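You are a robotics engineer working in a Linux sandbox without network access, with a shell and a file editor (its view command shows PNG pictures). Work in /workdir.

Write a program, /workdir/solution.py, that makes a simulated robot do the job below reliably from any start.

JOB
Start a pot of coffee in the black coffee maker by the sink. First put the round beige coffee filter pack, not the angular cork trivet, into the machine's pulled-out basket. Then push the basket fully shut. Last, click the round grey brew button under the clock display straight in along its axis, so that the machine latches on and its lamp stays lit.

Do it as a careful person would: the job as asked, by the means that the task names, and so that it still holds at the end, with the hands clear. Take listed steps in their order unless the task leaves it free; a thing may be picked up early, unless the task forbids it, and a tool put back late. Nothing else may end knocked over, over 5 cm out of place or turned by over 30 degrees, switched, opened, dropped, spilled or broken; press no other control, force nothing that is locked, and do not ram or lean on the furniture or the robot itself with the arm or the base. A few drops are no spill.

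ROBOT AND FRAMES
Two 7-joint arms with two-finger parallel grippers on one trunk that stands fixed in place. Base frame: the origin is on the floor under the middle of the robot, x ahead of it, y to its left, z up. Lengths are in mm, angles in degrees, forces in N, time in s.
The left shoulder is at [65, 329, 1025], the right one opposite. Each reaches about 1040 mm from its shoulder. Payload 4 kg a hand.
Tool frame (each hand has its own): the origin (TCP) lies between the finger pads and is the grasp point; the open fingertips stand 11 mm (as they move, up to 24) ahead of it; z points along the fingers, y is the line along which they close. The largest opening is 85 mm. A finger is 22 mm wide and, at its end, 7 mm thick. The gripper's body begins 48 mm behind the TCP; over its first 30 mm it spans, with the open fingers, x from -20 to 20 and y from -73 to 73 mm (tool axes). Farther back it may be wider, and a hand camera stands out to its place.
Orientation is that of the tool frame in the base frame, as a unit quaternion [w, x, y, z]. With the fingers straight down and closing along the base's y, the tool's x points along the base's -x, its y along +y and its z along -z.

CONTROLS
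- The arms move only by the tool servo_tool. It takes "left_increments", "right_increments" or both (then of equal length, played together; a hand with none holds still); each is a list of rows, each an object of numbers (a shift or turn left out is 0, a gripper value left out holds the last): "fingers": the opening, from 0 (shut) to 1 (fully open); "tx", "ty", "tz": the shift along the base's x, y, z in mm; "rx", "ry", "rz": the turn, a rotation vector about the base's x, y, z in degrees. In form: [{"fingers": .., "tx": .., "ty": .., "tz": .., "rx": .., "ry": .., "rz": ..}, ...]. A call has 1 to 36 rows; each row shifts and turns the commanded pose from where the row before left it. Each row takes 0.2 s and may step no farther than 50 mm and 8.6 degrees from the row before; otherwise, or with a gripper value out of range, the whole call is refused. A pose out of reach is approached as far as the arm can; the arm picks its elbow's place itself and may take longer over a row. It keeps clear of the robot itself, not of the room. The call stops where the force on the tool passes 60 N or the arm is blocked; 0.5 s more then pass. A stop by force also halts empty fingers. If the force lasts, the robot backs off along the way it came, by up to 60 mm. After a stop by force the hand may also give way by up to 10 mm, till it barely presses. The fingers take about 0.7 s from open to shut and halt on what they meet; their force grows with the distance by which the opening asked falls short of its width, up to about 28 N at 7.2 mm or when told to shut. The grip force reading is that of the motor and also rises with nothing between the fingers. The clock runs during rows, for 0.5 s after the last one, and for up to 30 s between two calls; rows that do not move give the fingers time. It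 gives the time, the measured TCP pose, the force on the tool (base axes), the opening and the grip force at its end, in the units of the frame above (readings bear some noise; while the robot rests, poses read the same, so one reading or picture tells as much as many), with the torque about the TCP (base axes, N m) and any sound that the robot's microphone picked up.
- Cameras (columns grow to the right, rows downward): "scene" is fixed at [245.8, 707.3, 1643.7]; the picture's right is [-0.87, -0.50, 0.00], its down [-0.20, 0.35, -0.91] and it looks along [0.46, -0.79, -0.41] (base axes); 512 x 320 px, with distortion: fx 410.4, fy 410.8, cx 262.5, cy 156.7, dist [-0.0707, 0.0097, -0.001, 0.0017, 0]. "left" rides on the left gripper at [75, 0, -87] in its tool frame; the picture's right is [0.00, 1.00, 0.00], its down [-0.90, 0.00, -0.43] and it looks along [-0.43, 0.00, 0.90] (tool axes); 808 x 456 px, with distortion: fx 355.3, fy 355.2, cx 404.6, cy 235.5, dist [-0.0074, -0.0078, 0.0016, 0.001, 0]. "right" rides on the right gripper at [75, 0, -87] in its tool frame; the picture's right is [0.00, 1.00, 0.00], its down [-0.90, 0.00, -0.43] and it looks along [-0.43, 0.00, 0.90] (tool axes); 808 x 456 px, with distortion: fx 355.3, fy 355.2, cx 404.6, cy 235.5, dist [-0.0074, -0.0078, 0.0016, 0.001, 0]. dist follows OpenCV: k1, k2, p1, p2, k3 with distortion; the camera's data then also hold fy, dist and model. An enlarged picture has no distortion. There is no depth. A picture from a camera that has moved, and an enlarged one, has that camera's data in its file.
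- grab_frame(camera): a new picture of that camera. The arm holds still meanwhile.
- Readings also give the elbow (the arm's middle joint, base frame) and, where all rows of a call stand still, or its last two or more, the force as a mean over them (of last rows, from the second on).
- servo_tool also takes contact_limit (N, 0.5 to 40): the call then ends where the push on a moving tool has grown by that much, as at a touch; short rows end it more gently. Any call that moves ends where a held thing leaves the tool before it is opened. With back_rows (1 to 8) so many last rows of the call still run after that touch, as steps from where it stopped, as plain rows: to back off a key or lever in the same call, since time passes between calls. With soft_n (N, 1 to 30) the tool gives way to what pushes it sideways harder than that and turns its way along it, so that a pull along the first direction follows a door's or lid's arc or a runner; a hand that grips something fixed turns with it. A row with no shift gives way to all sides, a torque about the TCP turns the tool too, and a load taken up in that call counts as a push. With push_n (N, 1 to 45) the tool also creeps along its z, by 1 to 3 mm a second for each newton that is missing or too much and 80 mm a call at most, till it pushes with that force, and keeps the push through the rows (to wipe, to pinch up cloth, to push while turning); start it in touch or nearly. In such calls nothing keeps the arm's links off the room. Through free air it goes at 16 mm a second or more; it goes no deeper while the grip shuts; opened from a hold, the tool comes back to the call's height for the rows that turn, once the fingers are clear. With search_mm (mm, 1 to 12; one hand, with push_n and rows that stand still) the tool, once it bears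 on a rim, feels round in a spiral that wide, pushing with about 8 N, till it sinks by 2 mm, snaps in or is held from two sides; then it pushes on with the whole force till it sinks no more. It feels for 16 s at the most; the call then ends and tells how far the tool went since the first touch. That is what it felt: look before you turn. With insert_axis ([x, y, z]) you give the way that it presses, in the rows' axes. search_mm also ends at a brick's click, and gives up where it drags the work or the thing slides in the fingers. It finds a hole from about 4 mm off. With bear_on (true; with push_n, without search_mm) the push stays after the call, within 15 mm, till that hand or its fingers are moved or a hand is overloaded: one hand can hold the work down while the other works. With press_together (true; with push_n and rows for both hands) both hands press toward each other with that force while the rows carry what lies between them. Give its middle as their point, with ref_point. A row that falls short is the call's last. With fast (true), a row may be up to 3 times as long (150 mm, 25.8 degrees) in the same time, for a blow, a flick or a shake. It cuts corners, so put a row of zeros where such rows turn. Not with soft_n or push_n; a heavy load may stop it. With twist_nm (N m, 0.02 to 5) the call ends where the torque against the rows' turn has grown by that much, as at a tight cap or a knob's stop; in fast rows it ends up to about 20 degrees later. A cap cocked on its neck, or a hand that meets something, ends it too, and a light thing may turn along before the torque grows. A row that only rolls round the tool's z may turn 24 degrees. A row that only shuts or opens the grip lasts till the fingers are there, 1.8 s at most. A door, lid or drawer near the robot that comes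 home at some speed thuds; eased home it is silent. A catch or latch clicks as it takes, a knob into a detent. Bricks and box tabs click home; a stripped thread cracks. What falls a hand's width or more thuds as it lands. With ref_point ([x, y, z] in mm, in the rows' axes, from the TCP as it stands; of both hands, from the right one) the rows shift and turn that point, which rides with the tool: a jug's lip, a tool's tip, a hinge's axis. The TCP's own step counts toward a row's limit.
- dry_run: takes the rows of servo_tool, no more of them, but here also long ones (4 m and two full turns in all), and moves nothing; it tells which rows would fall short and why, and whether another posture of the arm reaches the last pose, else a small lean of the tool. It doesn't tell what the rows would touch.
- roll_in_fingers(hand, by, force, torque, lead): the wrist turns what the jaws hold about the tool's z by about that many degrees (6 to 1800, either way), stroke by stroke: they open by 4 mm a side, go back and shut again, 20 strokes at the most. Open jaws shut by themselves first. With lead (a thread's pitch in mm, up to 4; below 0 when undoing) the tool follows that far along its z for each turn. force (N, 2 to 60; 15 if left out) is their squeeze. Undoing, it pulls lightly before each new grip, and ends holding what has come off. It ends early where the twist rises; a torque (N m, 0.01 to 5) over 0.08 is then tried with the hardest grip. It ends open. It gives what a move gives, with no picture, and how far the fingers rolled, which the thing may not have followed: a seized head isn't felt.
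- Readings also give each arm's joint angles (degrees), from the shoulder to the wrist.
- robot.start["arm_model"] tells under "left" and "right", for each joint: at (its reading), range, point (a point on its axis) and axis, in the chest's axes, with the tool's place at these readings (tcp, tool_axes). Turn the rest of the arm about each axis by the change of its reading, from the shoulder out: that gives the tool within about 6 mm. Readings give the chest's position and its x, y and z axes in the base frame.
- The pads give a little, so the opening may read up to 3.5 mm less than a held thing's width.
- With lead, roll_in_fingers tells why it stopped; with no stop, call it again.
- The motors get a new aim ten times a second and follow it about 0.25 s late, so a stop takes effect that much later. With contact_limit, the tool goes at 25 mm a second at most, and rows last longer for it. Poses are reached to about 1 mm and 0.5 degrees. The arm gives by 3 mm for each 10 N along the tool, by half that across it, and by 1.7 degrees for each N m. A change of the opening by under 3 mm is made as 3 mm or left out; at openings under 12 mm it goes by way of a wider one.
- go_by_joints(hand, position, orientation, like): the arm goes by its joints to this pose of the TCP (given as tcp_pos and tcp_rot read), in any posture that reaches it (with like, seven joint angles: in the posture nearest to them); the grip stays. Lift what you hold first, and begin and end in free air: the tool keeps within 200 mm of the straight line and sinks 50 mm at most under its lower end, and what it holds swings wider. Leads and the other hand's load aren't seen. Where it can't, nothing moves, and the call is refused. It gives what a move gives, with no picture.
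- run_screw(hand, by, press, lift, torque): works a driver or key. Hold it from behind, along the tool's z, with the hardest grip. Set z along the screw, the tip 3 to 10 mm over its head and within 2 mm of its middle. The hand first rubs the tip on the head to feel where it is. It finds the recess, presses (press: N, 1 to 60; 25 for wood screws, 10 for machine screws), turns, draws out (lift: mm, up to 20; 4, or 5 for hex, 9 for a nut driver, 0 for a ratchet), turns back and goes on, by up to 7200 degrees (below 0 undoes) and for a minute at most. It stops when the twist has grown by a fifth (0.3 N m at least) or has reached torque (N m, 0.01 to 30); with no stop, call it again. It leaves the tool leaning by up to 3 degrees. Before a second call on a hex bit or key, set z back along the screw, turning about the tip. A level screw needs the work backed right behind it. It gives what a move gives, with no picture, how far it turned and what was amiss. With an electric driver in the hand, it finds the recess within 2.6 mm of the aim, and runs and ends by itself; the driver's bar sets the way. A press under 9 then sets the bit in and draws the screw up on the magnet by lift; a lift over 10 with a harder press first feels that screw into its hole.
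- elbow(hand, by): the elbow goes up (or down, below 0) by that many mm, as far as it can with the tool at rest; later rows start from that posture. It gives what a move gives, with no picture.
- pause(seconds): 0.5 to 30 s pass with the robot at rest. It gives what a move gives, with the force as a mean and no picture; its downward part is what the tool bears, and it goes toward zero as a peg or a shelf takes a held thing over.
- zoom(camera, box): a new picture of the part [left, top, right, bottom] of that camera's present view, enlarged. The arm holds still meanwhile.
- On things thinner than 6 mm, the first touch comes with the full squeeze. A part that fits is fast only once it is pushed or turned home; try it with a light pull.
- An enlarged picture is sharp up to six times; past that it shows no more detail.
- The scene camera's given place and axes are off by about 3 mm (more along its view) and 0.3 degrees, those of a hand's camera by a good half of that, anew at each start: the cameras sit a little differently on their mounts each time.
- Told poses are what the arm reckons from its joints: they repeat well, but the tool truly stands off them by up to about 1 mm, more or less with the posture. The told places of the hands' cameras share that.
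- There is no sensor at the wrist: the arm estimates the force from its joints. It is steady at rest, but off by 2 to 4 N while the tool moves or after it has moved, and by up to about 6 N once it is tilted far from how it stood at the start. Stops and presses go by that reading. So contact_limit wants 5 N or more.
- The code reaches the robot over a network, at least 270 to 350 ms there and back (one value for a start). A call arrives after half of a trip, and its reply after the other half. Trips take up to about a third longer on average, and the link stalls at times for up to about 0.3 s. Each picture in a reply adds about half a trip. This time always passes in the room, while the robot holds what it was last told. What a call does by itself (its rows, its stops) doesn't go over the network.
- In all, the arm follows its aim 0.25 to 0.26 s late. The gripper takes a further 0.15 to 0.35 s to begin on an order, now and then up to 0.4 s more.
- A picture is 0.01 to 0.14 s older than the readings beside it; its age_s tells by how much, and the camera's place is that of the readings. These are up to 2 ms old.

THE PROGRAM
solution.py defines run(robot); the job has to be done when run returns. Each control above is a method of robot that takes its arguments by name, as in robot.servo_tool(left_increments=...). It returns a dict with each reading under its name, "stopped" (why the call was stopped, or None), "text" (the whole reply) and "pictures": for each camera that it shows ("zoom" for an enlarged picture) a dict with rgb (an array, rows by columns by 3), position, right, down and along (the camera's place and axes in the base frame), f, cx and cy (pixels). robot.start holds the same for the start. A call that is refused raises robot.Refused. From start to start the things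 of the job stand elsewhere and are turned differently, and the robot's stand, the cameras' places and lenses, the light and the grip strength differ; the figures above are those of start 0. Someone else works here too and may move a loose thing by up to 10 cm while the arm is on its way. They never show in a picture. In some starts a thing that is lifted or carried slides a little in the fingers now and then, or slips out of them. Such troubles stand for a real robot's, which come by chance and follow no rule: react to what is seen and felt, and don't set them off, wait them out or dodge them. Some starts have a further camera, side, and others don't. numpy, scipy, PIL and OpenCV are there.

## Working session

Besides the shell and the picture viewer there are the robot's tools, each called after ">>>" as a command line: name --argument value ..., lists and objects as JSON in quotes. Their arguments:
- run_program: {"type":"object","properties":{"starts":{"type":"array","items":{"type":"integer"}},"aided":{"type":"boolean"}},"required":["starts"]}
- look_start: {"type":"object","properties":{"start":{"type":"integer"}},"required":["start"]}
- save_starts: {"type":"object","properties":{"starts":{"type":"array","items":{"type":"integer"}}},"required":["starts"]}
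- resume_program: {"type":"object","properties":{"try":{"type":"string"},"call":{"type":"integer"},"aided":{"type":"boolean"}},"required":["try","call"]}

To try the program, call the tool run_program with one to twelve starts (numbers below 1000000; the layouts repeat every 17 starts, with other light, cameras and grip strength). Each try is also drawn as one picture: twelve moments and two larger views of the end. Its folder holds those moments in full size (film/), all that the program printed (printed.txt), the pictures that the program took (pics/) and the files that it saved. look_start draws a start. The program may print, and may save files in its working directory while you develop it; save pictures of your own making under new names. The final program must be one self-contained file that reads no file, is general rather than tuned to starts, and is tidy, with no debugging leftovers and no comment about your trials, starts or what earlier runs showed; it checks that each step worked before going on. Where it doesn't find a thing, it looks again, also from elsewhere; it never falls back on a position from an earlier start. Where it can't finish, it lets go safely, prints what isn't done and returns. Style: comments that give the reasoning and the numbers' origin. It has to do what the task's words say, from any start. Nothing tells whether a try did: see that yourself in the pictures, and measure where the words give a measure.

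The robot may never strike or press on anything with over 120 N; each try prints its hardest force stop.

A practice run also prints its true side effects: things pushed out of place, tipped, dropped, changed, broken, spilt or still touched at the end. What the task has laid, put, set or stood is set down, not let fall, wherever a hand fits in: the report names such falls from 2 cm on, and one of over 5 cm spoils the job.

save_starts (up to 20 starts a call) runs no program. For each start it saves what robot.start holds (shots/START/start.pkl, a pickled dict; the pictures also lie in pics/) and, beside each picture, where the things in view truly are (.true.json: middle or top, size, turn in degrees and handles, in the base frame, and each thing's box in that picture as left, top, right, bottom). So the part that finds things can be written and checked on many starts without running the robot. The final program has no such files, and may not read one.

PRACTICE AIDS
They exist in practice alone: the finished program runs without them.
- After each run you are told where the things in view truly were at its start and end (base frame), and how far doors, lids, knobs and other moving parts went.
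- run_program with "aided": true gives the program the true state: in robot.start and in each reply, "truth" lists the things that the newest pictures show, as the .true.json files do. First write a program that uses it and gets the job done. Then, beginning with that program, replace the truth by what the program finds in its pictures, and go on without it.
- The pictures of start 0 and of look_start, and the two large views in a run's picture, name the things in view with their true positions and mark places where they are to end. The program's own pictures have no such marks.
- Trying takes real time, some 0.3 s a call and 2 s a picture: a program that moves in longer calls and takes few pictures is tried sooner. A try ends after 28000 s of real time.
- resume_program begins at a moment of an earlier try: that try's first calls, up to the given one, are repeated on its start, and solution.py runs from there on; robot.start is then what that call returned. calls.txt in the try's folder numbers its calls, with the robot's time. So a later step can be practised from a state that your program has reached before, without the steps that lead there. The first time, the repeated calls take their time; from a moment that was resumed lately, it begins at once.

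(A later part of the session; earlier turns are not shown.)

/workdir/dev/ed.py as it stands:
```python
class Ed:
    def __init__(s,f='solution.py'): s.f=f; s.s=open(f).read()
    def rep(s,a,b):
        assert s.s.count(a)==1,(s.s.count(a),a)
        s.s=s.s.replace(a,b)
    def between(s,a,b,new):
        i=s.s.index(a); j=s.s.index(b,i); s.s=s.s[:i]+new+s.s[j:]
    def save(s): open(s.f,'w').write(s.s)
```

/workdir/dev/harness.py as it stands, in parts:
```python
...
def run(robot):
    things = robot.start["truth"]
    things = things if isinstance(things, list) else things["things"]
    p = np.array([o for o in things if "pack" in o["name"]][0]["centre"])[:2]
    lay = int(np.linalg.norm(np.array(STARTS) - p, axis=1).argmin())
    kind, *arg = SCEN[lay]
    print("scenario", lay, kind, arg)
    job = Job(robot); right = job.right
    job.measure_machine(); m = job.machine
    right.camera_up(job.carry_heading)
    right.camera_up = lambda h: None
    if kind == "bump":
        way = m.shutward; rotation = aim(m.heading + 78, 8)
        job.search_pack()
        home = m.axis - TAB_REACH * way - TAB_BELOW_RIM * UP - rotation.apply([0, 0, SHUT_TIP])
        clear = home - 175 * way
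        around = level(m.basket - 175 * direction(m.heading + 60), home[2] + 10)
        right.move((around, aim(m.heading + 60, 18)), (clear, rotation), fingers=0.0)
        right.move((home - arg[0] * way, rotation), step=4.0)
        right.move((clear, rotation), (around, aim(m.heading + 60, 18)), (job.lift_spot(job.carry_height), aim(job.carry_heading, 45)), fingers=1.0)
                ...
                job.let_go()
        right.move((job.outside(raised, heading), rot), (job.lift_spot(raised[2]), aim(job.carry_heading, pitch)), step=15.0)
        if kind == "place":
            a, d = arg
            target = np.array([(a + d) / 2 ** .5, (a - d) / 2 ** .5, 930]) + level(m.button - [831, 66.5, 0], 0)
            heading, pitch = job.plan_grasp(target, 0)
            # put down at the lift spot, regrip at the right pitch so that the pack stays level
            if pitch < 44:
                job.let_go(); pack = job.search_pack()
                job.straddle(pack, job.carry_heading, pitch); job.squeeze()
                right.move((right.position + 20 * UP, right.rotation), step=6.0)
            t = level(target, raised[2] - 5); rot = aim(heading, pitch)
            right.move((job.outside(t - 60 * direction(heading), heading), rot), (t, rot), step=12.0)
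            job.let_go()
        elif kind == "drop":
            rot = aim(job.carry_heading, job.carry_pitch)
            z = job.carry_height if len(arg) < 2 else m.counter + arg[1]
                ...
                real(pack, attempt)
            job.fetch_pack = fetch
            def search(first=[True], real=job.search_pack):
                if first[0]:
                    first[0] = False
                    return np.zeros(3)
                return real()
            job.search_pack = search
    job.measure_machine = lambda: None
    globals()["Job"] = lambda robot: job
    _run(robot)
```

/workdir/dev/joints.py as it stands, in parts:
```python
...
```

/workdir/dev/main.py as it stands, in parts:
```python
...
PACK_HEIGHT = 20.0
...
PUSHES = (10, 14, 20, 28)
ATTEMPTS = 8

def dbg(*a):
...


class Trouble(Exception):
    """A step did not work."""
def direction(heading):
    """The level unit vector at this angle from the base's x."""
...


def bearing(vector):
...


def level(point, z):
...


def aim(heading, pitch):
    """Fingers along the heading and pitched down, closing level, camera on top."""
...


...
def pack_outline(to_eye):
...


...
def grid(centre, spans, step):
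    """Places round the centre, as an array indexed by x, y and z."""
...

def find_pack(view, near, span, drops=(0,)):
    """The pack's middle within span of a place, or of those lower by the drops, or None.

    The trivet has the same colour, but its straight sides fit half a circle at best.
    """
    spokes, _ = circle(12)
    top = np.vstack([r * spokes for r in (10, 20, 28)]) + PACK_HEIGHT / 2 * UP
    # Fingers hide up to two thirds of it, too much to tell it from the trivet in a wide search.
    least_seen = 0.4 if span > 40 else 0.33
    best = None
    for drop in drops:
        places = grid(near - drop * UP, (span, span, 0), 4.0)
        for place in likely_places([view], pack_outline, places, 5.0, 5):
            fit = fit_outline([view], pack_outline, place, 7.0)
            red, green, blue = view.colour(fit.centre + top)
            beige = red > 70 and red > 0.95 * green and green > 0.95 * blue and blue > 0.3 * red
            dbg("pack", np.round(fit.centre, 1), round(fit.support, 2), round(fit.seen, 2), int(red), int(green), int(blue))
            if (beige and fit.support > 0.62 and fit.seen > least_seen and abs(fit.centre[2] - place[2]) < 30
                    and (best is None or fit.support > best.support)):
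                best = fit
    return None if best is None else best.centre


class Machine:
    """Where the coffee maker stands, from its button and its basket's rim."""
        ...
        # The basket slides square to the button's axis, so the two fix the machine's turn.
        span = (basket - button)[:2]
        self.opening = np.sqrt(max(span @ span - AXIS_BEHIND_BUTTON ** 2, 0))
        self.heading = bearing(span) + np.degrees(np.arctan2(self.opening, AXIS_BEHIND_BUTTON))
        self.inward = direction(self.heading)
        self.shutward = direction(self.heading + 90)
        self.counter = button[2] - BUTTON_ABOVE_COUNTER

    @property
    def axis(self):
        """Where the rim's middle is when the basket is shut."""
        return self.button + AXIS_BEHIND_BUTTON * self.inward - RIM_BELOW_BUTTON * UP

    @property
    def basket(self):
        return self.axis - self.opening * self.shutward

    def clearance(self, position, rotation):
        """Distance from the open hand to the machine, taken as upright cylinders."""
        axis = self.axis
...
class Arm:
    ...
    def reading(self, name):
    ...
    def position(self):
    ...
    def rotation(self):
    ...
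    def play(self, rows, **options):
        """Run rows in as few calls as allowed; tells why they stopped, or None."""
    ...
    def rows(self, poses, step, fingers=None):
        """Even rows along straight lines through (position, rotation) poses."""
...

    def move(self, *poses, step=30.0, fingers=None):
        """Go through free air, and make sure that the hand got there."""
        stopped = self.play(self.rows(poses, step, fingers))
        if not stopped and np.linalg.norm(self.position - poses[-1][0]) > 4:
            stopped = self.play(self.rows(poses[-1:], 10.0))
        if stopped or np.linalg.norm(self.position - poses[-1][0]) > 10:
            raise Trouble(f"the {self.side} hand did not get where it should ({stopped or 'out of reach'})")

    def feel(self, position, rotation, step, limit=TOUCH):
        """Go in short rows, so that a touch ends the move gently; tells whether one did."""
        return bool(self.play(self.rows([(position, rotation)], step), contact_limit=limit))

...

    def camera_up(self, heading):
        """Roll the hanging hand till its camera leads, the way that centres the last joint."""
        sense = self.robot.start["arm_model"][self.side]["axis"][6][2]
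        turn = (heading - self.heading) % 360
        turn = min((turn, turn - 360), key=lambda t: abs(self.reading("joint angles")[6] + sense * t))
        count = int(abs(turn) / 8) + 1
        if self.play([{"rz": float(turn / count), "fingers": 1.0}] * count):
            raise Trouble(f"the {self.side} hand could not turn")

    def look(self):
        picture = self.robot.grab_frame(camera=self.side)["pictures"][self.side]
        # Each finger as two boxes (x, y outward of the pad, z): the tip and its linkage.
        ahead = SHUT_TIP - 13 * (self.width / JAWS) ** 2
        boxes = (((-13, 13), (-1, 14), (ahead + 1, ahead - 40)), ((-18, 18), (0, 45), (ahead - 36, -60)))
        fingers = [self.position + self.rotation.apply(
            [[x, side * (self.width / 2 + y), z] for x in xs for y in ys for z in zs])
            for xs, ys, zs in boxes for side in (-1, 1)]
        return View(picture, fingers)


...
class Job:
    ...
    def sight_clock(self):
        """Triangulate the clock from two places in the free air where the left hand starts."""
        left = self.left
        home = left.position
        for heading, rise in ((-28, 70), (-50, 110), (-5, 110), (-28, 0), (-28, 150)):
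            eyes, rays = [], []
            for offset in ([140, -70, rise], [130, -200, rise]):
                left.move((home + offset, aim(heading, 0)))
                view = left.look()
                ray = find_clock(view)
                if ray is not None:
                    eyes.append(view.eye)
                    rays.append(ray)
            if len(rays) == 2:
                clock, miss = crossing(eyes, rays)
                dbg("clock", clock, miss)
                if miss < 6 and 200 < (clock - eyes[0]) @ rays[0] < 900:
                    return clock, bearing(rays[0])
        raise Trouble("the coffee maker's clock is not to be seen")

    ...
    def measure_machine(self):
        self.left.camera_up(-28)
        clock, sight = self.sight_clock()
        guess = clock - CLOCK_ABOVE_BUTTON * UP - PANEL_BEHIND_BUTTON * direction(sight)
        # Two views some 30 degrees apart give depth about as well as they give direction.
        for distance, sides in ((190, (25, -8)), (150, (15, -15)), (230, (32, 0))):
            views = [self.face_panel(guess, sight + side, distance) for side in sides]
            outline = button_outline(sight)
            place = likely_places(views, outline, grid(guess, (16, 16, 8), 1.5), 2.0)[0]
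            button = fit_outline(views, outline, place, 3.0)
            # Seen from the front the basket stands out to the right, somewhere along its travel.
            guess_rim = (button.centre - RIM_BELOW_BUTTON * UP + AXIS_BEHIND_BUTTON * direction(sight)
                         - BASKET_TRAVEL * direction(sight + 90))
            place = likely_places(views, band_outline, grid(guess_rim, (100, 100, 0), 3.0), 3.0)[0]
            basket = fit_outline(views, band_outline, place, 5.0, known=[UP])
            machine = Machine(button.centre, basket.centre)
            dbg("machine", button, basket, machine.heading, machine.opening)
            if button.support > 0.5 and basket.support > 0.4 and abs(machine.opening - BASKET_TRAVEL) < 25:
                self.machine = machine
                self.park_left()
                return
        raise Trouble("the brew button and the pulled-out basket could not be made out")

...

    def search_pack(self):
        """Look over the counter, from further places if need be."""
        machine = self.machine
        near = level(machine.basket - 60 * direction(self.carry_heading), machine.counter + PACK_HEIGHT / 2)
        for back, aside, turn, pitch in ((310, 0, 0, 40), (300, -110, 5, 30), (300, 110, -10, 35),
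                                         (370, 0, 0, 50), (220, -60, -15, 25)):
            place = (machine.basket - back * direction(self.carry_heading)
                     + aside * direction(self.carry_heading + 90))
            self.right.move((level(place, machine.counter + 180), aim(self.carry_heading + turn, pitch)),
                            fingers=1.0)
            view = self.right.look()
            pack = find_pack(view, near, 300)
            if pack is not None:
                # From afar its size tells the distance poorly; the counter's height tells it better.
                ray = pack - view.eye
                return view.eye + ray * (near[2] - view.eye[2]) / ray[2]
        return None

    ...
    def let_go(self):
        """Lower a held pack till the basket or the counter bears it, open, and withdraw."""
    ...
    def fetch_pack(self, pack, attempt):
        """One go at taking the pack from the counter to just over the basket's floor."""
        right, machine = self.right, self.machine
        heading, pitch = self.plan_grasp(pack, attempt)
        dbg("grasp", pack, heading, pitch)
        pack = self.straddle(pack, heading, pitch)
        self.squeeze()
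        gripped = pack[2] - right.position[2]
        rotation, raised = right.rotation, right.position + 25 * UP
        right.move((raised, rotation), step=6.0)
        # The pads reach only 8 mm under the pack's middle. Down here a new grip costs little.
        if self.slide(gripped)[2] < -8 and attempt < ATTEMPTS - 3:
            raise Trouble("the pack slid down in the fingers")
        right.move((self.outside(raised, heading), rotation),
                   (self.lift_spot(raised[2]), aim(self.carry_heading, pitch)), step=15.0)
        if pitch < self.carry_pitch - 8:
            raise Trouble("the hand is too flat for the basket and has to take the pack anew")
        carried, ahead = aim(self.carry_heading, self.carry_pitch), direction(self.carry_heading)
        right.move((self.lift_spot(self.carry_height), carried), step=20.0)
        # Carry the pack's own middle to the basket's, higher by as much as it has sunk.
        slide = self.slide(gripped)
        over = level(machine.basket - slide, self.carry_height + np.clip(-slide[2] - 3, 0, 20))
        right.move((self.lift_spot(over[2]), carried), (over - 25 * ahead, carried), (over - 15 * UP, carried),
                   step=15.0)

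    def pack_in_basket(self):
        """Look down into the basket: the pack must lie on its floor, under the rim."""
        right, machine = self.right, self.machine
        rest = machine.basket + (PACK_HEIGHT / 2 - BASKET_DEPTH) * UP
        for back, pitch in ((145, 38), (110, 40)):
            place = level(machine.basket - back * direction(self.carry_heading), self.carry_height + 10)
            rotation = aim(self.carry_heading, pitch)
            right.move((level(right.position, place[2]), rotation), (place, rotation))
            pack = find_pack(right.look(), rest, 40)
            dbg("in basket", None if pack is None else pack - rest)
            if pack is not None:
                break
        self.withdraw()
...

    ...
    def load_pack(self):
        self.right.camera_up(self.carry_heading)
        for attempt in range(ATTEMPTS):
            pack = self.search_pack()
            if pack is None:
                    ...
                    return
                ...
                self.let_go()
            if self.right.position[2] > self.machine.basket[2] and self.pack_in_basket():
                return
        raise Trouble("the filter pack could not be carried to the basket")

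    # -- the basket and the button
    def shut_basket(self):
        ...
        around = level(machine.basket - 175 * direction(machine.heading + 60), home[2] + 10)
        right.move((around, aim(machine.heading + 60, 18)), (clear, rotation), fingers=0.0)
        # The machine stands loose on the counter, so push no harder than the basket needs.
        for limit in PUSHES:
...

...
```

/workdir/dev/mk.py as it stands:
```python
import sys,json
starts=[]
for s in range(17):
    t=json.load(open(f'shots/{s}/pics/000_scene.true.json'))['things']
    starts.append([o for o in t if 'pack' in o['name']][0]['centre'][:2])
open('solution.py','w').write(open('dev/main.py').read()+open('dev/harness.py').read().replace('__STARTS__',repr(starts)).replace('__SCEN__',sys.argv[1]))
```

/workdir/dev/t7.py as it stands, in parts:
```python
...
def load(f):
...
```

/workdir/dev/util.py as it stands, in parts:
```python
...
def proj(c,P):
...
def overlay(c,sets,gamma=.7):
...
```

```bash
cd /workdir && python - <<'EOF'
import sys,glob,json; sys.path.insert(0,'dev'); sys.path.insert(0,'.')
import numpy as np, solution as S, util as U, cv2
ims=[]
for r,c in (('017_start108',[872.7,-137.4,1129.8]),('017_start102',[830.9,-104,1135.7]),('013_start8',[819.3,-104.6,1130.8]),('009_start11',[841.2,-100.6,1128.1])):
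    f=sorted(glob.glob(f'runs/{r}/pics/*_right.png'))[-1]
    p=U.load(f); pts,_,_=S.pack_outline(p['position']-c)
    im=U.overlay(p,[(pts+c,(0,255,0))]); u,v=U.proj(p,np.array(c))[0].astype(int)
    ims.append(im[max(v-80,0):v+80,u-120:u+120])
U.grid(ims,'/tmp/m.png',2,2.0)
EOF
for r in 013_start1 015_start1 015_start4; do grep -B5 -m1 "in basket None" runs/$r/dbg.txt | cut -c1-80; done
```

```text
pack [ 873.2 -108.7 1131.1] 0.12 1.0 37 31 21
pack [ 840.1  -74.8 1135.5] 0.19 1.0 27 22 17
pack [ 821.7 -122.3 1132.9] 0.19 1.0 28 23 17
pack [ 798.2  -83.4 1138.2] 0.15 1.0 22 18 13
pack [ 803.5  -43.5 1125.6] 0.29 1.0 20 16 11
in basket None
pack [ 871.4 -111.2 1131.2] 0.15 1.0 37 31 22
pack [ 834.4  -78.4 1141.4] 0.18 1.0 28 23 18
pack [ 827.4 -122.3 1132.4] 0.12 1.0 29 24 18
pack [ 792.1  -86.9 1148.9] 0.17 1.0 24 20 15
pack [ 801.5  -44.  1127.8] 0.32 1.0 21 16 12
in basket None
pack [ 875.3 -113.2 1129.5] 0.21 1.0 34 27 19
pack [ 846.2  -75.  1132.2] 0.22 1.0 25 20 15
pack [ 834.2  -71.2 1129.8] 0.32 1.0 24 19 14
pack [ 817.9 -121.  1146.5] 0.21 1.0 27 21 15
pack [ 805.7  -76.5 1129.6] 0.24 1.0 19 15 11
in basket None
```

View /tmp/m.png

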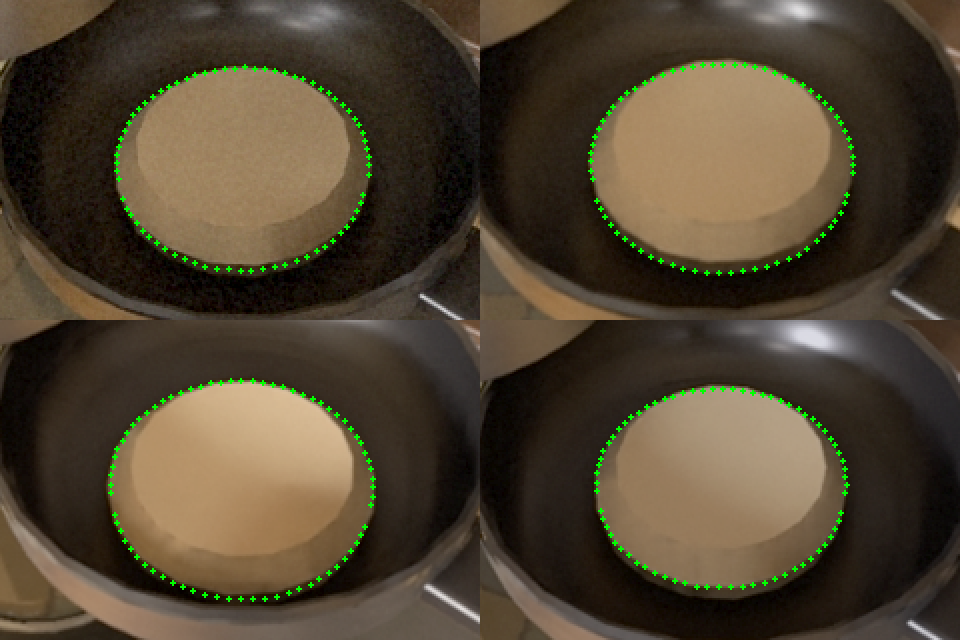

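```bash
cd /workdir && cp dev/main.py dev/sol_v4.py && cat > /tmp/e.py <<'EOF'
import sys; sys.path.insert(0,'dev')
from ed import Ed
e=Ed('dev/main.py')
e.rep("def find_pack(view, near, span, drops=(0,)):","def find_pack(view, near, span, drops=(0,), least_support=0.62):")
e.rep("beige = red > 70 and red > 0.95 * green and green > 0.95 * blue and blue > 0.3 * red",
      "beige = red > 60 and red > 0.95 * green and green > 0.95 * blue and blue > 0.22 * red")
e.rep('''            if (beige and fit.support > 0.62 and fit.seen > least_seen and abs(fit.centre[2] - place[2]) < 30
                    and (best is None or fit.support > best.support)):
''','''            if (beige and fit.support > least_support and fit.seen > least_seen
                    and abs(fit.centre[2] - place[2]) < 30 and (best is None or fit.support > best.support)):
''')
e.rep('''            pack = find_pack(right.look(), rest, 40)
''','''            # Shade blurs its near edge there, but nothing else in the black basket is beige.
            pack = find_pack(right.look(), rest, 40, least_support=0.45)
''')
e.between('''    def move(self, *poses''','''    def feel(self''','''    def is_at(self, position, rotation, tolerance):
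        """Whether the hand is within that many mm of the pose, and half as many degrees."""
        turn = np.degrees((rotation * self.rotation.inv()).magnitude())
        return max(np.linalg.norm(position - self.position), 2 * turn) < tolerance

    def move(self, *poses, step=30.0, fingers=None):
        """Go through free air, and make sure that the hand got there."""
        stopped = self.play(self.rows(poses, step, fingers))
        if not stopped and not self.is_at(*poses[-1], 4):
            stopped = self.play(self.rows(poses[-1:], 10.0))
        if stopped or not self.is_at(*poses[-1], 10):
            raise Trouble(f"the {self.side} hand did not get where it should ({stopped or 'out of reach'})")

    def swing(self, position, rotation):
        """Go by joints, through wide free air, into the posture farthest from the joints' limits."""
        middle = np.mean(self.robot.start["arm_model"][self.side]["range"], axis=1)
        try:
            self.reply = self.robot.go_by_joints(hand=self.side, position=position.tolist(), like=middle.tolist(),
                                                 orientation=np.roll(rotation.as_quat(), 1).tolist())
            dbg(self.side, self.reply["t"], self.position, self.reading("force"), self.width, self.reading("gripper_force"), self.reading("joint angles"), self.reading("elbow"), "swing", self.reply["stopped"])
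        except self.robot.Refused as r:
            dbg("REFUSED", r)
            # No such path: a straight one may still do.
            self.move((position, rotation))

''')
e.between('''    def camera_up(self''','''    def look(self''','')
e.rep('''        home = left.position
        for heading, rise in ((-28, 70), (-50, 110), (-5, 110), (-28, 0), (-28, 150)):
            eyes, rays = [], []
            for offset in ([140, -70, rise], [130, -200, rise]):
                left.move((home + offset, aim(heading, 0)))
''','''        # Far enough out for the elbow to bend no more than it can, and about level with the clock.
        first = left.position + [170, -80, 70]
        left.swing(first, aim(-28, 0))
        for heading, rise in ((-28, 0), (-50, 40), (-5, 40), (-28, -60), (-28, 70)):
            eyes, rays = [], []
            for offset in ([0, 0, rise], [-10, -130, rise]):
                left.move((first + offset, aim(heading, 0)), fingers=1.0)
''')
e.rep('''        self.left.camera_up(-28)
''','')
e.rep("grid(guess, (16, 16, 8), 1.5)","grid(guess, (24, 24, 10), 1.5)")
e.between('''    def search_pack(self):''','''            view = self.right.look()
            pack = find_pack(view, near, 300)''','''    def lookout(self, back=310, aside=0, turn=0, pitch=40):
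        """A pose from which the right hand's camera overlooks the counter round the basket."""
        place = (self.machine.basket - back * direction(self.carry_heading)
                 + aside * direction(self.carry_heading + 90))
        return level(place, self.machine.counter + 180), aim(self.carry_heading + turn, pitch)

    def unwind(self):
        """Draw the right hand back as far as it gets, and give its arm an easy posture there.

        Straight moves wind the wrist up toward its limits whenever they pass its stretched pose.
        """
        if self.right.play(self.right.rows([self.lookout()], 30.0)):
            raise Trouble("the right hand met something on its way back")
        self.right.swing(*self.lookout())

    def search_pack(self):
        """Look over the counter, from further places if need be."""
        machine = self.machine
        near = level(machine.basket - 60 * direction(self.carry_heading), machine.counter + PACK_HEIGHT / 2)
        for offsets in ((), (300, -110, 5, 30), (300, 110, -10, 35), (370, 0, 0, 50), (220, -60, -15, 25)):
            self.right.move(self.lookout(*offsets), fingers=1.0)
''')
e.rep('''        if pitch < self.carry_pitch - 8:
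''','''        if pitch < self.carry_pitch:
''')
e.rep('''        self.right.camera_up(self.carry_heading)
        for attempt in range(ATTEMPTS):
''','''        self.right.swing(*self.lookout())
        for attempt in range(ATTEMPTS):
''')
e.rep('''            if self.right.position[2] > self.machine.basket[2] and self.pack_in_basket():
                return
''','''            if self.right.position[2] > self.machine.basket[2] and self.pack_in_basket():
                return
            self.unwind()
''')
e.rep('''        right.move((around, aim(machine.heading + 60, 18)), (clear, rotation), fingers=0.0)
''','''        self.unwind()
        right.move((around, aim(machine.heading + 60, 18)), (clear, rotation), fingers=0.0)
''')
e.rep("ATTEMPTS = 8","ATTEMPTS = 10")
e.rep('''    @property
    def heading(self):
        return bearing(self.rotation.apply([0, 1, 0])) + 90
''','''    @property
    def heading(self):
        return bearing(self.rotation.apply([0, 1, 0])) + 90
''')
e.save()
h=Ed('dev/harness.py')
h.rep('''    right.camera_up(job.carry_heading)
    right.camera_up = lambda h: None
''','''    right.swing(*job.lookout())
''')
h.rep('''    job.measure_machine = lambda: None
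''','''    job.measure_machine = lambda: None
    if kind != "drop": job.unwind()
    else:
        def swing(*a, first=[True], real=right.swing):
            if first[0]: first[0] = False
            else: real(*a)
        right.swing = swing
''')
h.rep('''                job.let_go(); pack = job.search_pack()''','''                job.let_go(); job.unwind(); pack = job.search_pack()''')
h.save()
EOF
python /tmp/e.py && cp dev/main.py solution.py && cat >> solution.py <<'EOF'


def run(robot):
    job = Job(robot)
    b = np.array([830.7, 66.2, 1170.3])
    job.machine = Machine(b, b + 94 * direction(-33.2) - 140 * direction(56.8))
    for step in (job.shut_basket, job.press_button):
        step()
    print("done")
EOF
```

```text
(no output)
```

>>> resume_program --try "017_start112" --call 95 --aided true

```text
start 112: the program ran to its end; ended at 265 s after 20 calls; force stops 0; side effects: none; picture: runs/019_start112/film.png
truly, at the start (base frame, mm): coffee filter pack middle [819.0, -198.0, 930.0], turned 59.0 degrees; inside of the coffee filter basket top [834.0, -102.0, 1124.0], turned -123.0 degrees; coffee filter basket middle [829.0, -109.0, 1131.0], slid to 140.0 (shut 0.0, open 140.0); brew button middle [832.0, 66.0, 1169.0], slid to -0.0 (shut 0.0, open 3.0); tap spout middle [708.0, -589.0, 1002.0], turned to 0.0 degrees (shut 0.0, open 80.0); toilet door middle [573.0, 651.0, 896.0], turned to 0.0 degrees (shut 0.0, open 100.0)
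truly, at the end (base frame, mm): coffee filter pack middle [912.0, 21.0, 1133.0], turned 52.0 degrees; coffee filter basket middle [906.0, 9.0, 1131.0], slid to 0.0 (shut 0.0, open 140.0); brew button middle [832.0, 66.0, 1169.0], slid to -0.0 (shut 0.0, open 3.0); cork trivet middle [966.0, -232.0, 926.0], turned -110.0 degrees; coffee maker lid middle [907.0, 15.0, 1243.0], turned to 0.0 degrees (shut 0.0, open 130.0); coffee maker middle [938.0, -3.0, 1078.0], turned -123.0 degrees; coffee carafe middle [902.0, 42.0, 1029.0], turned -73.0 degrees; tap spout middle [708.0, -589.0, 1002.0], turned to 0.0 degrees (shut 0.0, open 80.0); hot tap middle [797.0, -631.0, 969.0], turned to 0.0 degrees (shut 0.0, open 120.0)
truly, parts that move: coffee filter basket slides from 0 (shut) to 140 (open) mm: 140 at the start, -0 to 140 on the way, 0 at the end; brew button slides from 0 (shut) to 3 (open) mm: -0 at the start, -0 to 2.5 on the way, -0 at the end; tap spout turns from 0 (shut) to 80 (open) degrees: 0 at the start, 0 to 0 on the way, 0 at the end; toilet door turns from 0 (shut) to 100 (open) degrees: 0 at the start, 0 to 0 on the way, 0 at the end; coffee maker lid turns from 0 (shut) to 130 (open) degrees: 0 at the start, 0 to 0 on the way, 0 at the end; top sink drawer slides from 0 (shut) to 352 (open) mm: 0 at the start, 0 to 0 on the way, 0 at the end; hot tap turns from 0 (shut) to 120 (open) degrees: 0 at the start, 0 to 0 on the way, 0 at the end
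done
```

```bash
cd /workdir && cp dev/main.py solution.py; python dev/short.py -j runs/019_start112 | cut -c1-170 | head -14; python dev/mk.py "{0:('place',530,730),2:('place',520,670),3:('drop',75),6:('place',490,745),11:('bump',65),12:('place',500,640)}"
```

```text
== runs/019_start112
right 204.5 [ 524.1 -133.4 1102. ] [1.0,-1.6,-0.9] 85.2 0.0 [-117.8,-1.9,-149.6,115.9,-127.8,-24.6,112.6] [53.0,-306.9,1444.9]
right 214.8 [ 524.2 -133.6 1101.9] [-1.3,-0.1,-0.5] 85.2 0.0 [47.8,0.6,11.3,116.7,55.0,28.0,-72.6] [68.0,-329.1,1445.9] swing None
right 220.9 [ 737.4 -237.6 1143.2] [0.2,-2.9,0.6] 0.0 27.5 [-54.4,65.1,-86.1,93.7,176.4,-7.8,-110.1] [270.8,-644.8,1208.0]
right 222.9 [ 749.9 -222.1 1143.4] [-0.1,-3.5,0.1] 0.0 27.9 [-51.5,64.7,-84.9,92.0,175.4,-6.9,-109.7] [287.0,-633.0,1209.8]
right 231.0 [ 825.5 -103.3 1143.3] [-0.5,-2.9,-0.8] 0.0 27.8 [-30.2,61.8,-72.9,77.1,146.7,-4.9,-87.6] [373.1,-524.1,1228.8]
right 232.0 [ 826.9 -100.8 1143.4] [0.0,-3.4,-0.8] 0.0 28.0 [-29.7,61.8,-72.7,76.7,146.5,-4.8,-87.6] [374.8,-521.1,1229.1]
right 238.0 [ 832.2 -91.7 1143.6] [-0.7,-4.1,-0.1] 0.0 27.8 [-28.2,61.9,-71.9,75.3,145.5,-4.9,-87.3] [380.1,-513.0,1227.9] STOP 26 (righttouch
push -1.0
right 239.8 [ 819.1 -112.2 1143.6] [0.5,-2.8,-0.2] 0.0 28.3 [-32.1,62.5,-74.9,79.2,145.5,-3.4,-85.0] [368.0,-535.0,1225.0]
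left 241.6 [ 705.1 148.3 1171. ] [-0.5,5.2,0.9] 85.2 0.1 [-134.4,-46.8,-104.3,112.0,-143.3,85.5,115.1] [267.8,98.0,1308.1]
panel ([ 830.84,66.42,1170.30]),support=(1.0),seen=(1.0)) ([ 909.79,15.40,1154.63]),support=(0.72),seen=(1.0)) -0.54
right 244.9 [ 739.1 -237.4 1142.7] [1.3,-1.1,-0.6] 0.0 28.1 [-54.0,61.7,-81.4,93.4,144.7,-9.7,-81.3] [267.0,-633.9,1230.0]
left 247.1 [ 785.4 95.7 1169.7] [0.8,3.6,0.6] 0.0 28.6 [-135.6,-53.0,-108.6,95.7,-148.5,73.0,109.1] [293.0,83.0,1273.0]
```

>>> run_program --starts '[0,2,3,6,11,12]' --aided true

```text
start 0: the program ran to its end; ended at 296 s after 130 calls; force stops 0; side effects: none; picture: runs/020_start0/film.png
truly, at the start (base frame, mm): coffee filter pack middle [687.0, -102.0, 931.0], turned 130.0 degrees; inside of the coffee filter basket top [834.0, -102.0, 1124.0], turned -123.0 degrees; coffee filter basket middle [829.0, -109.0, 1131.0], slid to 140.0 (shut 0.0, open 140.0); brew button middle [832.0, 66.0, 1169.0], slid to -0.0 (shut 0.0, open 3.0); tap spout middle [708.0, -589.0, 1002.0], turned to 0.0 degrees (shut 0.0, open 80.0); toilet door middle [573.0, 651.0, 896.0], turned to 0.0 degrees (shut 0.0, open 100.0)
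truly, at the end (base frame, mm): coffee filter pack middle [910.0, 13.0, 1133.0], turned 144.0 degrees; coffee filter basket middle [906.0, 9.0, 1131.0], slid to 0.0 (shut 0.0, open 140.0); brew button middle [832.0, 66.0, 1169.0], slid to -0.0 (shut 0.0, open 3.0); cork trivet middle [966.0, -232.0, 926.0], turned -110.0 degrees; coffee maker lid middle [908.0, 15.0, 1243.0], turned to 0.0 degrees (shut 0.0, open 130.0); coffee maker middle [938.0, -3.0, 1078.0], turned -123.0 degrees; coffee carafe middle [902.0, 42.0, 1029.0], turned -73.0 degrees; tap spout middle [708.0, -589.0, 1002.0], turned to 0.0 degrees (shut 0.0, open 80.0); hot tap middle [797.0, -631.0, 969.0], turned to 0.0 degrees (shut 0.0, open 120.0)
truly, parts that move: coffee filter basket slides from 0 (shut) to 140 (open) mm: 140 at the start, -0 to 140 on the way, 0 at the end; brew button slides from 0 (shut) to 3 (open) mm: -0 at the start, -0 to 2.9 on the way, -0 at the end; tap spout turns from 0 (shut) to 80 (open) degrees: 0 at the start, 0 to 0 on the way, 0 at the end; toilet door turns from 0 (shut) to 100 (open) degrees: 0 at the start, 0 to 0 on the way, 0 at the end; coffee maker lid turns from 0 (shut) to 130 (open) degrees: 0 at the start, 0 to 0 on the way, 0 at the end; top sink drawer slides from 0 (shut) to 352 (open) mm: 0 at the start, 0 to 0 on the way, 0 at the end; hot tap turns from 0 (shut) to 120 (open) degrees: 0 at the start, 0 to 0 on the way, 0 at the end
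scenario 0 place [530, 730]
Trying again: the hand is too flat for the basket and has to take the pack anew.
The pack is in the basket, the basket is shut and the lamp is lit.

start 2: the program ran to its end; ended at 357 s after 159 calls; force stops 0; side effects: none; picture: runs/020_start2/film.png
truly, at the start (base frame, mm): coffee filter pack middle [763.0, -175.0, 930.0], turned 136.0 degrees; inside of the coffee filter basket top [834.0, -102.0, 1124.0], turned -123.0 degrees; coffee filter basket middle [829.0, -109.0, 1131.0], slid to 140.0 (shut 0.0, open 140.0); brew button middle [832.0, 66.0, 1169.0], slid to -0.0 (shut 0.0, open 3.0); tap spout middle [708.0, -589.0, 1002.0], turned to 0.0 degrees (shut 0.0, open 80.0); toilet door middle [573.0, 651.0, 896.0], turned to 0.0 degrees (shut 0.0, open 100.0); hot tap middle [797.0, -631.0, 969.0], turned to 0.0 degrees (shut 0.0, open 120.0)
truly, at the end (base frame, mm): coffee filter pack middle [913.0, 10.0, 1133.0], turned 134.0 degrees; coffee filter basket middle [906.0, 9.0, 1131.0], slid to 0.0 (shut 0.0, open 140.0); brew button middle [832.0, 66.0, 1169.0], slid to -0.0 (shut 0.0, open 3.0); cork trivet middle [966.0, -232.0, 926.0], turned -110.0 degrees; coffee maker lid middle [907.0, 15.0, 1243.0], turned to 0.0 degrees (shut 0.0, open 130.0); coffee maker middle [938.0, -3.0, 1078.0], turned -123.0 degrees; coffee carafe middle [902.0, 42.0, 1029.0], turned -73.0 degrees; tap spout middle [708.0, -589.0, 1002.0], turned to 0.0 degrees (shut 0.0, open 80.0); hot tap middle [797.0, -631.0, 969.0], turned to 0.0 degrees (shut 0.0, open 120.0)
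truly, parts that move: coffee filter basket slides from 0 (shut) to 140 (open) mm: 140 at the start, -0 to 140 on the way, 0 at the end; brew button slides from 0 (shut) to 3 (open) mm: -0 at the start, -0 to 2.3 on the way, -0 at the end; tap spout turns from 0 (shut) to 80 (open) degrees: 0 at the start, 0 to 0 on the way, 0 at the end; toilet door turns from 0 (shut) to 100 (open) degrees: 0 at the start, 0 to 0 on the way, 0 at the end; hot tap turns from 0 (shut) to 120 (open) degrees: 0 at the start, 0 to 0 on the way, 0 at the end; coffee maker lid turns from 0 (shut) to 130 (open) degrees: 0 at the start, 0 to 0 on the way, 0 at the end; top sink drawer slides from 0 (shut) to 352 (open) mm: 0 at the start, 0 to 0 on the way, 0 at the end
scenario 2 place [520, 670]
Trying again: the pack slid down in the fingers.
Trying again: the hand is too flat for the basket and has to take the pack anew.
The pack is in the basket, the basket is shut and the lamp is lit.

start 3: the program crashed; ended at 73 s after 33 calls; force stops 0; side effects: coffee filter pack was let fall 4 cm into its place; picture: runs/020_start3/film.png
truly, at the start (base frame, mm): coffee filter pack middle [647.0, -176.0, 933.0], turned -133.0 degrees; coffee filter basket middle [829.0, -179.0, 1131.0], slid to 140.0 (shut 0.0, open 140.0); toilet door middle [573.0, 580.0, 896.0], turned to 0.0 degrees (shut 0.0, open 100.0); tap spout middle [708.0, -660.0, 1002.0], turned to 0.0 degrees (shut 0.0, open 80.0)
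truly, at the end (base frame, mm): coffee filter pack middle [698.0, -185.0, 931.0], turned -138.0 degrees; coffee filter basket middle [829.0, -179.0, 1131.0], slid to 140.0 (shut 0.0, open 140.0); brew button middle [832.0, -5.0, 1169.0], slid to -0.0 (shut 0.0, open 3.0); coffee carafe middle [902.0, -29.0, 1029.0], turned -73.0 degrees; coffee maker middle [938.0, -74.0, 1078.0], turned -123.0 degrees; coffee maker lid middle [907.0, -56.0, 1243.0], turned to 0.0 degrees (shut 0.0, open 130.0); cork trivet middle [966.0, -302.0, 926.0], turned -110.0 degrees; top sink drawer middle [891.0, -124.0, 716.0], slid to 0.0 (shut 0.0, open 352.0)
truly, parts that move: coffee filter basket slides from 0 (shut) to 140 (open) mm: 140 at the start, 140 to 140 on the way, 140 at the end; toilet door turns from 0 (shut) to 100 (open) degrees: 0 at the start, 0 to 0 on the way, 0 at the end; tap spout turns from 0 (shut) to 80 (open) degrees: 0 at the start, 0 to 0 on the way, 0 at the end; brew button slides from 0 (shut) to 3 (open) mm: -0 at the start, -0 to -0 on the way, -0 at the end; coffee maker lid turns from 0 (shut) to 130 (open) degrees: 0 at the start, 0 to 0 on the way, 0 at the end; top sink drawer slides from 0 (shut) to 352 (open) mm: 0 at the start, 0 to 0 on the way, 0 at the end
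scenario 3 drop [75]
Traceback (most recent call last):
  File "solution.py", line 889, in run
    right.move((job.lift_spot(z), rot), step=20.0)
    ~~~~~~~~~~^^^^^^^^^^^^^^^^^^^^^^^^^^^^^^^^^^^^
  File "solution.py", line 378, in move
    raise Trouble(f"the {self.side} hand did not get where it should ({stopped or 'out of reach'})")
<run_path>.Trouble: the right hand did not get where it should (stopped in row 5 (right hand): the held thing left the tool; the commanded pose is now the measured one)

start 6: the program ran to its end; ended at 600 s after 280 calls; force stops 0; side effects: none; picture: runs/020_start6/film.png
truly, at the start (base frame, mm): coffee filter pack middle [780.0, -145.0, 930.0], turned 24.0 degrees; inside of the coffee filter basket top [869.0, -138.0, 1124.0], turned -123.0 degrees; coffee filter basket middle [865.0, -144.0, 1131.0], slid to 140.0 (shut 0.0, open 140.0); brew button middle [868.0, 30.0, 1169.0], slid to -0.0 (shut 0.0, open 3.0); toilet door middle [608.0, 615.0, 896.0], turned to 0.0 degrees (shut 0.0, open 100.0)
truly, at the end (base frame, mm): coffee filter pack middle [946.0, -21.0, 1133.0], turned 40.0 degrees; coffee filter basket middle [941.0, -27.0, 1131.0], slid to 0.0 (shut 0.0, open 140.0); brew button middle [868.0, 30.0, 1169.0], slid to -0.0 (shut 0.0, open 3.0); cork trivet middle [1002.0, -267.0, 926.0], turned -110.0 degrees; coffee maker lid middle [943.0, -21.0, 1243.0], turned to 0.0 degrees (shut 0.0, open 130.0); coffee maker middle [973.0, -38.0, 1078.0], turned -123.0 degrees; coffee carafe middle [937.0, 6.0, 1029.0], turned -73.0 degrees; tap spout middle [744.0, -624.0, 1002.0], turned to 0.0 degrees (shut 0.0, open 80.0); hot tap middle [832.0, -667.0, 969.0], turned to 0.0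 degrees (shut 0.0, open 120.0)
truly, parts that move: coffee filter basket slides from 0 (shut) to 140 (open) mm: 140 at the start, -0 to 140 on the way, 0 at the end; brew button slides from 0 (shut) to 3 (open) mm: -0 at the start, -0 to 2.3 on the way, -0 at the end; toilet door turns from 0 (shut) to 100 (open) degrees: 0 at the start, 0 to 0 on the way, 0 at the end; coffee maker lid turns from 0 (shut) to 130 (open) degrees: 0 at the start, 0 to 0 on the way, 0 at the end; top sink drawer slides from 0 (shut) to 352 (open) mm: 0 at the start, 0 to 0 on the way, 0 at the end; tap spout turns from 0 (shut) to 80 (open) degrees: 0 at the start, 0 to 0 on the way, 0 at the end; hot tap turns from 0 (shut) to 120 (open) degrees: 0 at the start, 0 to 0 on the way, 0 at the end
scenario 6 place [490, 745]
Trying again: the pack slid down in the fingers.
Trying again: the pack slid down in the fingers.
Trying again: the pack slid down in the fingers.
Trying again: the pack slid down in the fingers.
Trying again: the pack slid down in the fingers.
Trying again: the hand is too flat for the basket and has to take the pack anew.
The pack is in the basket, the basket is shut and the lamp is lit.

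start 11: the program ran to its end; ended at 188 s after 76 calls; force stops 0; side effects: none; picture: runs/020_start11/film.png
truly, at the start (base frame, mm): coffee filter pack middle [706.0, -96.0, 930.0], turned 62.0 degrees; inside of the coffee filter basket top [834.0, -102.0, 1124.0], turned -123.0 degrees; coffee filter basket middle [829.0, -109.0, 1131.0], slid to 140.0 (shut 0.0, open 140.0); brew button middle [832.0, 66.0, 1169.0], slid to -0.0 (shut 0.0, open 3.0); tap spout middle [708.0, -589.0, 1002.0], turned to 0.0 degrees (shut 0.0, open 80.0); toilet door middle [573.0, 651.0, 896.0], turned to 0.0 degrees (shut 0.0, open 100.0)
truly, at the end (base frame, mm): coffee filter pack middle [910.0, 16.0, 1133.0], turned 62.0 degrees; coffee filter basket middle [906.0, 9.0, 1131.0], slid to 0.0 (shut 0.0, open 140.0); brew button middle [832.0, 66.0, 1169.0], slid to -0.0 (shut 0.0, open 3.0); cork trivet middle [966.0, -232.0, 926.0], turned -110.0 degrees; coffee maker lid middle [907.0, 15.0, 1243.0], turned to 0.0 degrees (shut 0.0, open 130.0); coffee maker middle [938.0, -3.0, 1078.0], turned -123.0 degrees; coffee carafe middle [902.0, 42.0, 1029.0], turned -73.0 degrees; tap spout middle [708.0, -589.0, 1002.0], turned to 0.0 degrees (shut 0.0, open 80.0); hot tap middle [797.0, -631.0, 969.0], turned to 0.0 degrees (shut 0.0, open 120.0)
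truly, parts that move: coffee filter basket slides from 0 (shut) to 140 (open) mm: 140 at the start, -0 to 140 on the way, 0 at the end; brew button slides from 0 (shut) to 3 (open) mm: -0 at the start, -0 to 2.5 on the way, -0 at the end; tap spout turns from 0 (shut) to 80 (open) degrees: 0 at the start, 0 to 0 on the way, 0 at the end; toilet door turns from 0 (shut) to 100 (open) degrees: 0 at the start, 0 to 0 on the way, 0 at the end; coffee maker lid turns from 0 (shut) to 130 (open) degrees: 0 at the start, 0 to 0 on the way, 0 at the end; hot tap turns from 0 (shut) to 120 (open) degrees: 0 at the start, 0 to 0 on the way, 0 at the end; top sink drawer slides from 0 (shut) to 352 (open) mm: 0 at the start, 0 to 0 on the way, 0 at the end
scenario 11 bump [65]
The pack is in the basket, the basket is shut and the lamp is lit.

start 12: the program ran to its end; ended at 316 s after 142 calls; force stops 0; side effects: none; picture: runs/020_start12/film.png
truly, at the start (base frame, mm): coffee filter pack middle [795.0, -130.0, 930.0], turned 39.0 degrees; coffee filter basket middle [865.0, -144.0, 1131.0], slid to 140.0 (shut 0.0, open 140.0); toilet door middle [608.0, 615.0, 896.0], turned to 0.0 degrees (shut 0.0, open 100.0)
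truly, at the end (base frame, mm): coffee filter pack middle [947.0, -20.0, 1133.0], turned 53.0 degrees; coffee filter basket middle [941.0, -27.0, 1131.0], slid to 0.0 (shut 0.0, open 140.0); brew button middle [868.0, 30.0, 1169.0], slid to -0.0 (shut 0.0, open 3.0); cork trivet middle [1002.0, -267.0, 926.0], turned -110.0 degrees; coffee maker lid middle [943.0, -21.0, 1243.0], turned to 0.0 degrees (shut 0.0, open 130.0); coffee maker middle [973.0, -38.0, 1078.0], turned -123.0 degrees; coffee carafe middle [937.0, 6.0, 1029.0], turned -73.0 degrees; tap spout middle [744.0, -624.0, 1002.0], turned to 0.0 degrees (shut 0.0, open 80.0); hot tap middle [832.0, -667.0, 969.0], turned to 0.0 degrees (shut 0.0, open 120.0)
truly, parts that move: coffee filter basket slides from 0 (shut) to 140 (open) mm: 140 at the start, -0 to 140 on the way, 0 at the end; toilet door turns from 0 (shut) to 100 (open) degrees: 0 at the start, 0 to 0 on the way, 0 at the end; brew button slides from 0 (shut) to 3 (open) mm: -0 at the start, -0 to 1.9 on the way, -0 at the end; coffee maker lid turns from 0 (shut) to 130 (open) degrees: 0 at the start, 0 to 0 on the way, 0 at the end; top sink drawer slides from 0 (shut) to 352 (open) mm: 0 at the start, 0 to 0 on the way, 0 at the end; tap spout turns from 0 (shut) to 80 (open) degrees: 0 at the start, 0 to 0 on the way, 0 at the end; hot tap turns from 0 (shut) to 120 (open) degrees: 0 at the start, 0 to 0 on the way, 0 at the end
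scenario 12 place [500, 640]
Trying again: the hand is too flat for the basket and has to take the pack anew.
The pack is in the basket, the basket is shut and the lamp is lit.
```

```bash
cd /workdir && cp dev/main.py solution.py; python dev/sum.py 'runs/020*' | cut -c1-1100; python dev/joints.py 'runs/020*'; grep -c REFUSED runs/020*/dbg.txt
```

```text
020_start0 h-33.2 83.7/5N 83.1/9N 83.7/4N 82.8/8N | g6/26 83.1/4N 82.8/7N slide [1 -0 -1] open 142.0 | g-6/48 82.8/3N 82.5/6N 81.9/10N slide [2 -0 -2] slide [1 -0 -2] 80.7/7N in basket [1 1 2] push 1 open 0.2 <click> press 3 lamp 252 233
020_start2 h-32.5 83.3/6N LEFT@[ 763.3 -172.   937.6] 82.3/13N LEFT@[ 706.1 -116.4  936.4] 81.1/8N | g19/26 81.1/5N 80.9/12N slide [11 7 -13] open 135.9 | g19/32 80.9/4N 80.4/8N LEFT@[ 846.  -100.5  937. ] slide [1 4 -0] open 142.0 | g19/48 LEFT@[ 705.1 -113.6  936.5] 81.6/6N 80.9/14N slide [3 4 -2] slide [4 3 -1] in basket [2 1 -5] push -2 open 0.5 <click> press 0 lamp 251 223
020_start3 h-32.9 LEFT@[ 646.6 -178.   939.1] 80.5/4N 79.9/5N 79.9/8N 78.8/8N LEFT@[ 699.3 -186.  1054.1]
020_start6 h-33.5 82.9/3N 82.4/6N 82.1/10N 82.9/3N 82.4/6N 82.1/10N | g29/40 82.4/2N 82.1/6N 81.5/9N slide [1 6 -9] open 133.5 | g29/40 82.4/2N 82.1/6N 81.5/10N slide [1 6 -10] open 132.6 | g29/40 82.1/2N 81.5/6N 81.5/10N slide [1 6 -9] open 133.2 | g29/40 82.1/1N 81.5/4N 81.2/7N slide [-0 5 -8] open 139.6 | g29/40 82.1/1N 81.5/4N 81.2/7N slide [1 6 -9] open 139.3 | g29/40 81.2/4N 80.9/7N 80.3/11N slide [-1 5 1] open 138.8 | g5/45 80.9/3N 80.3/4N 80.0/9N slide [1 1 -1] slide [0 1 -1] 79.5/14N in basket [-1 1 -3] push -0 open -0.4 <click> press 0 lamp 253 235
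020_start11 h-33.2 open 61.3 open 139.8 | g6/48 83.2/6N 82.4/11N slide [1 -1 -1] slide [1 -0 -1] in basket [-1 0 2] push -3 open -0.4 <click> press 2 lamp 243 227
020_start12 h-32.6 80.8/3N LEFT@[ 794.8 -130.3  937.8] 80.4/5N 80.4/9N 80.4/2N 80.1/4N 80.1/8N | g6/32 79.6/4N 79.2/10N slide [1 1 -1] open 140.8 | g-6/45 83.1/3N 82.8/8N slide [0 0 -1] slide [1 0 -1] in basket [-0 1 1] push -2 open 0.8 <click> press 2 lamp 234 204
020_start0    l  -51    5  -34  136   53  -61  -28 | m 110  73  97   6 121  50 141   r   58    0   22  117   55   27  -73 | m 115  60  89  19  -1  47  11  
020_start2    l  -54    5  -37  136   53  -61  -28 | m 110  71  95   6 121  49 138   r   54    0   19  117   54   26  -70 | m 112  70 122  20  13  42  12  
020_start3    l  -52    5  -35  137   52  -61  -27 | m 122  64  91   6 121  54 141   r   -9   -3  -30  120   36   16  -46 | m 161  92 129  24  80  80  74  
020_start6    l  -52    5  -35  137   53  -62  -27 | m 120  69  98   6 121  52 136   r   61    2   35  115   46   20  -58 | m  72  53  91  28  81  51 105  
020_start11   l  -56    5  -39  136   53  -61  -27 | m 111  77 102   6 121  51 142   r   71    0   35  117   55   27  -73 | m  62  60  65  26  -1  40   3  
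020_start12   l  -56    5  -39  136   53  -61  -27 | m 119  69  98   6 121  53 136   r   58    1   34  115   42   19  -53 | m 107  44  70  25 106  50  75  
runs/020_start0/dbg.txt:0
runs/020_start11/dbg.txt:0
runs/020_start12/dbg.txt:0
runs/020_start2/dbg.txt:0
runs/020_start3/dbg.txt:0
runs/020_start6/dbg.txt:0
```

```bash
cd /workdir && python dev/short.py runs/020_start6 | awk '/^grasp/{n++} n==1' | uniq | cut -c1-140 | head -40; ls runs/020_start6/pics | grep right.png | tr '\n' ' '
```

```text
grasp [ 905.6 -213.7 930.1] 29.4 40
right 155.1 [ 844.9 -247.2 958.6] [2.6,-2.1,-0.4] 85.3 0.0
pack [ 910.1 -215.1 927.6] 0.99 1.0 254 232 178
pack [ 910.1 -215.1 927.5] 0.99 1.0 254 232 178
right 159.6 [ 882.5 -231.4 939.5] [1.1,-3.0,-1.3] 85.3 0.1
pack [ 910.6 -215. 927.3] 0.9 1.0 247 212 160
right 163.3 [ 910.7 -214.4 938.8] [1.6,-1.9,-1.5] 85.3 0.2
pack [ 910.6 -214.8 927.4] 1.0 0.57 165 130 89
right 167.3 [ 910.5 -214.6 935.7] [2.7,-1.1,0.1] 85.3 0.0 STOP 14 (righttouch
right 168.8 [ 910.3 -214.9 937.2] [3.8,-0.8,-1.5] 85.3 0.1
right 171.0 [ 910.5 -214.8 938.2] [3.7,-0.8,-0.6] 82.4 2.1
right 172.8 [ 910.5 -214.8 938.1] [3.5,-0.9,-0.8] 85.3 0.0
right 175.2 [ 910.5 -214.9 937.7] [1.9,-2.1,-1.7] 82.1 6.0
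right 177.5 [ 910.5 -214.9 937.7] [2.0,-1.8,-2.2] 85.3 0.1
right 179.5 [ 910.6 -215.1 938.1] [1.7,-1.8,-1.5] 81.5 9.4
right 181.3 [ 910.8 -214.6 962.7] [2.3,-0.9,-2.8] 81.5 9.7
pack [ 911.3 -208.7 943.1] 0.7 0.64 145 117 80
pack [ 911.2 -208.8 943.2] 0.67 0.64 146 117 80
pack [ 911.2 -208.9 943.2] 0.67 0.64 146 117 80
slide [ 0.5 5.8 -8.8]
right 184.7 [ 911. -214.8 944. ] [1.5,-0.3,-1.3] 81.5 9.4
right 189.2 [ 911.1 -215.2 937.9] [2.1,-2.6,-1.1] 81.5 9.1 STOP 18 (righttouch
right 191.2 [ 911. -215.1 937.6] [1.3,-1.8,-0.6] 85.3 0.0
right 192.6 [ 910.7 -214.2 959.2] [1.9,-2.5,-1.3] 85.3 0.0
right 195.2 [ 786.3 -286. 959.7] [3.5,-0.2,-1.7] 85.3 0.0
left 197.8 [ 743. 112.2 1169.7] [-0.3,-0.9,0.8] 85.3 0.0
panel ([ 868.04,29.33,1169.43]),support=(1.0),seen=(1.0)) ([ 872.68,-133.90,1155.18]),support=(0.55),seen=(1.0)) 133.53
left 200.1 [ 633.9 183.6 1168.7] [1.2,-1.4,0.1] 85.3 0.0
right 203.2 [ 563.8 -164.2 1099.3] [3.3,-1.7,-0.9] 85.3 0.1
right 204.4 [ 563.4 -163.2 1100.5] [2.9,-1.9,0.0] 85.3 0.0 swing None
right 205.4 [ 565.1 -163.8 1099.2] [0.8,-2.6,1.0] 85.3 0.0
pack [ 906.2 -212.1 930.2] 0.76 1.0 235 200 151
000_right.png 017_right.png 020_right.png 023_right.png 026_right.png 029_right.png 031_right.png 055_right.png 058_right.png 060_right.png 063_right.png 087_right.png 090_right.png 092_right.png 095_right.png 105_right.png 119_right.png 122_right.png 124_right.png 127_right.png 137_right.png 151_right.png 153_right.png 155_right.png 158_right.png 168_right.png 181_right.png 183_right.png 186_right.png 188_right.png 198_right.png 211_right.png 213_right.png 216_right.png 218_right.png 228_right.png 241_right.png 243_right.png 245_right.png 247_right.png 259_right.png 273_right.png 275_right.png 277_right.png 280_right.png 291_right.png 295_right.png 303_right.png 
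```

```bash
cd /workdir && python dev/mont.py /tmp/m.png 2 0.8 runs/020_start6/pics/{095,105,247,259}_right.png
```

```text
(no output)
```

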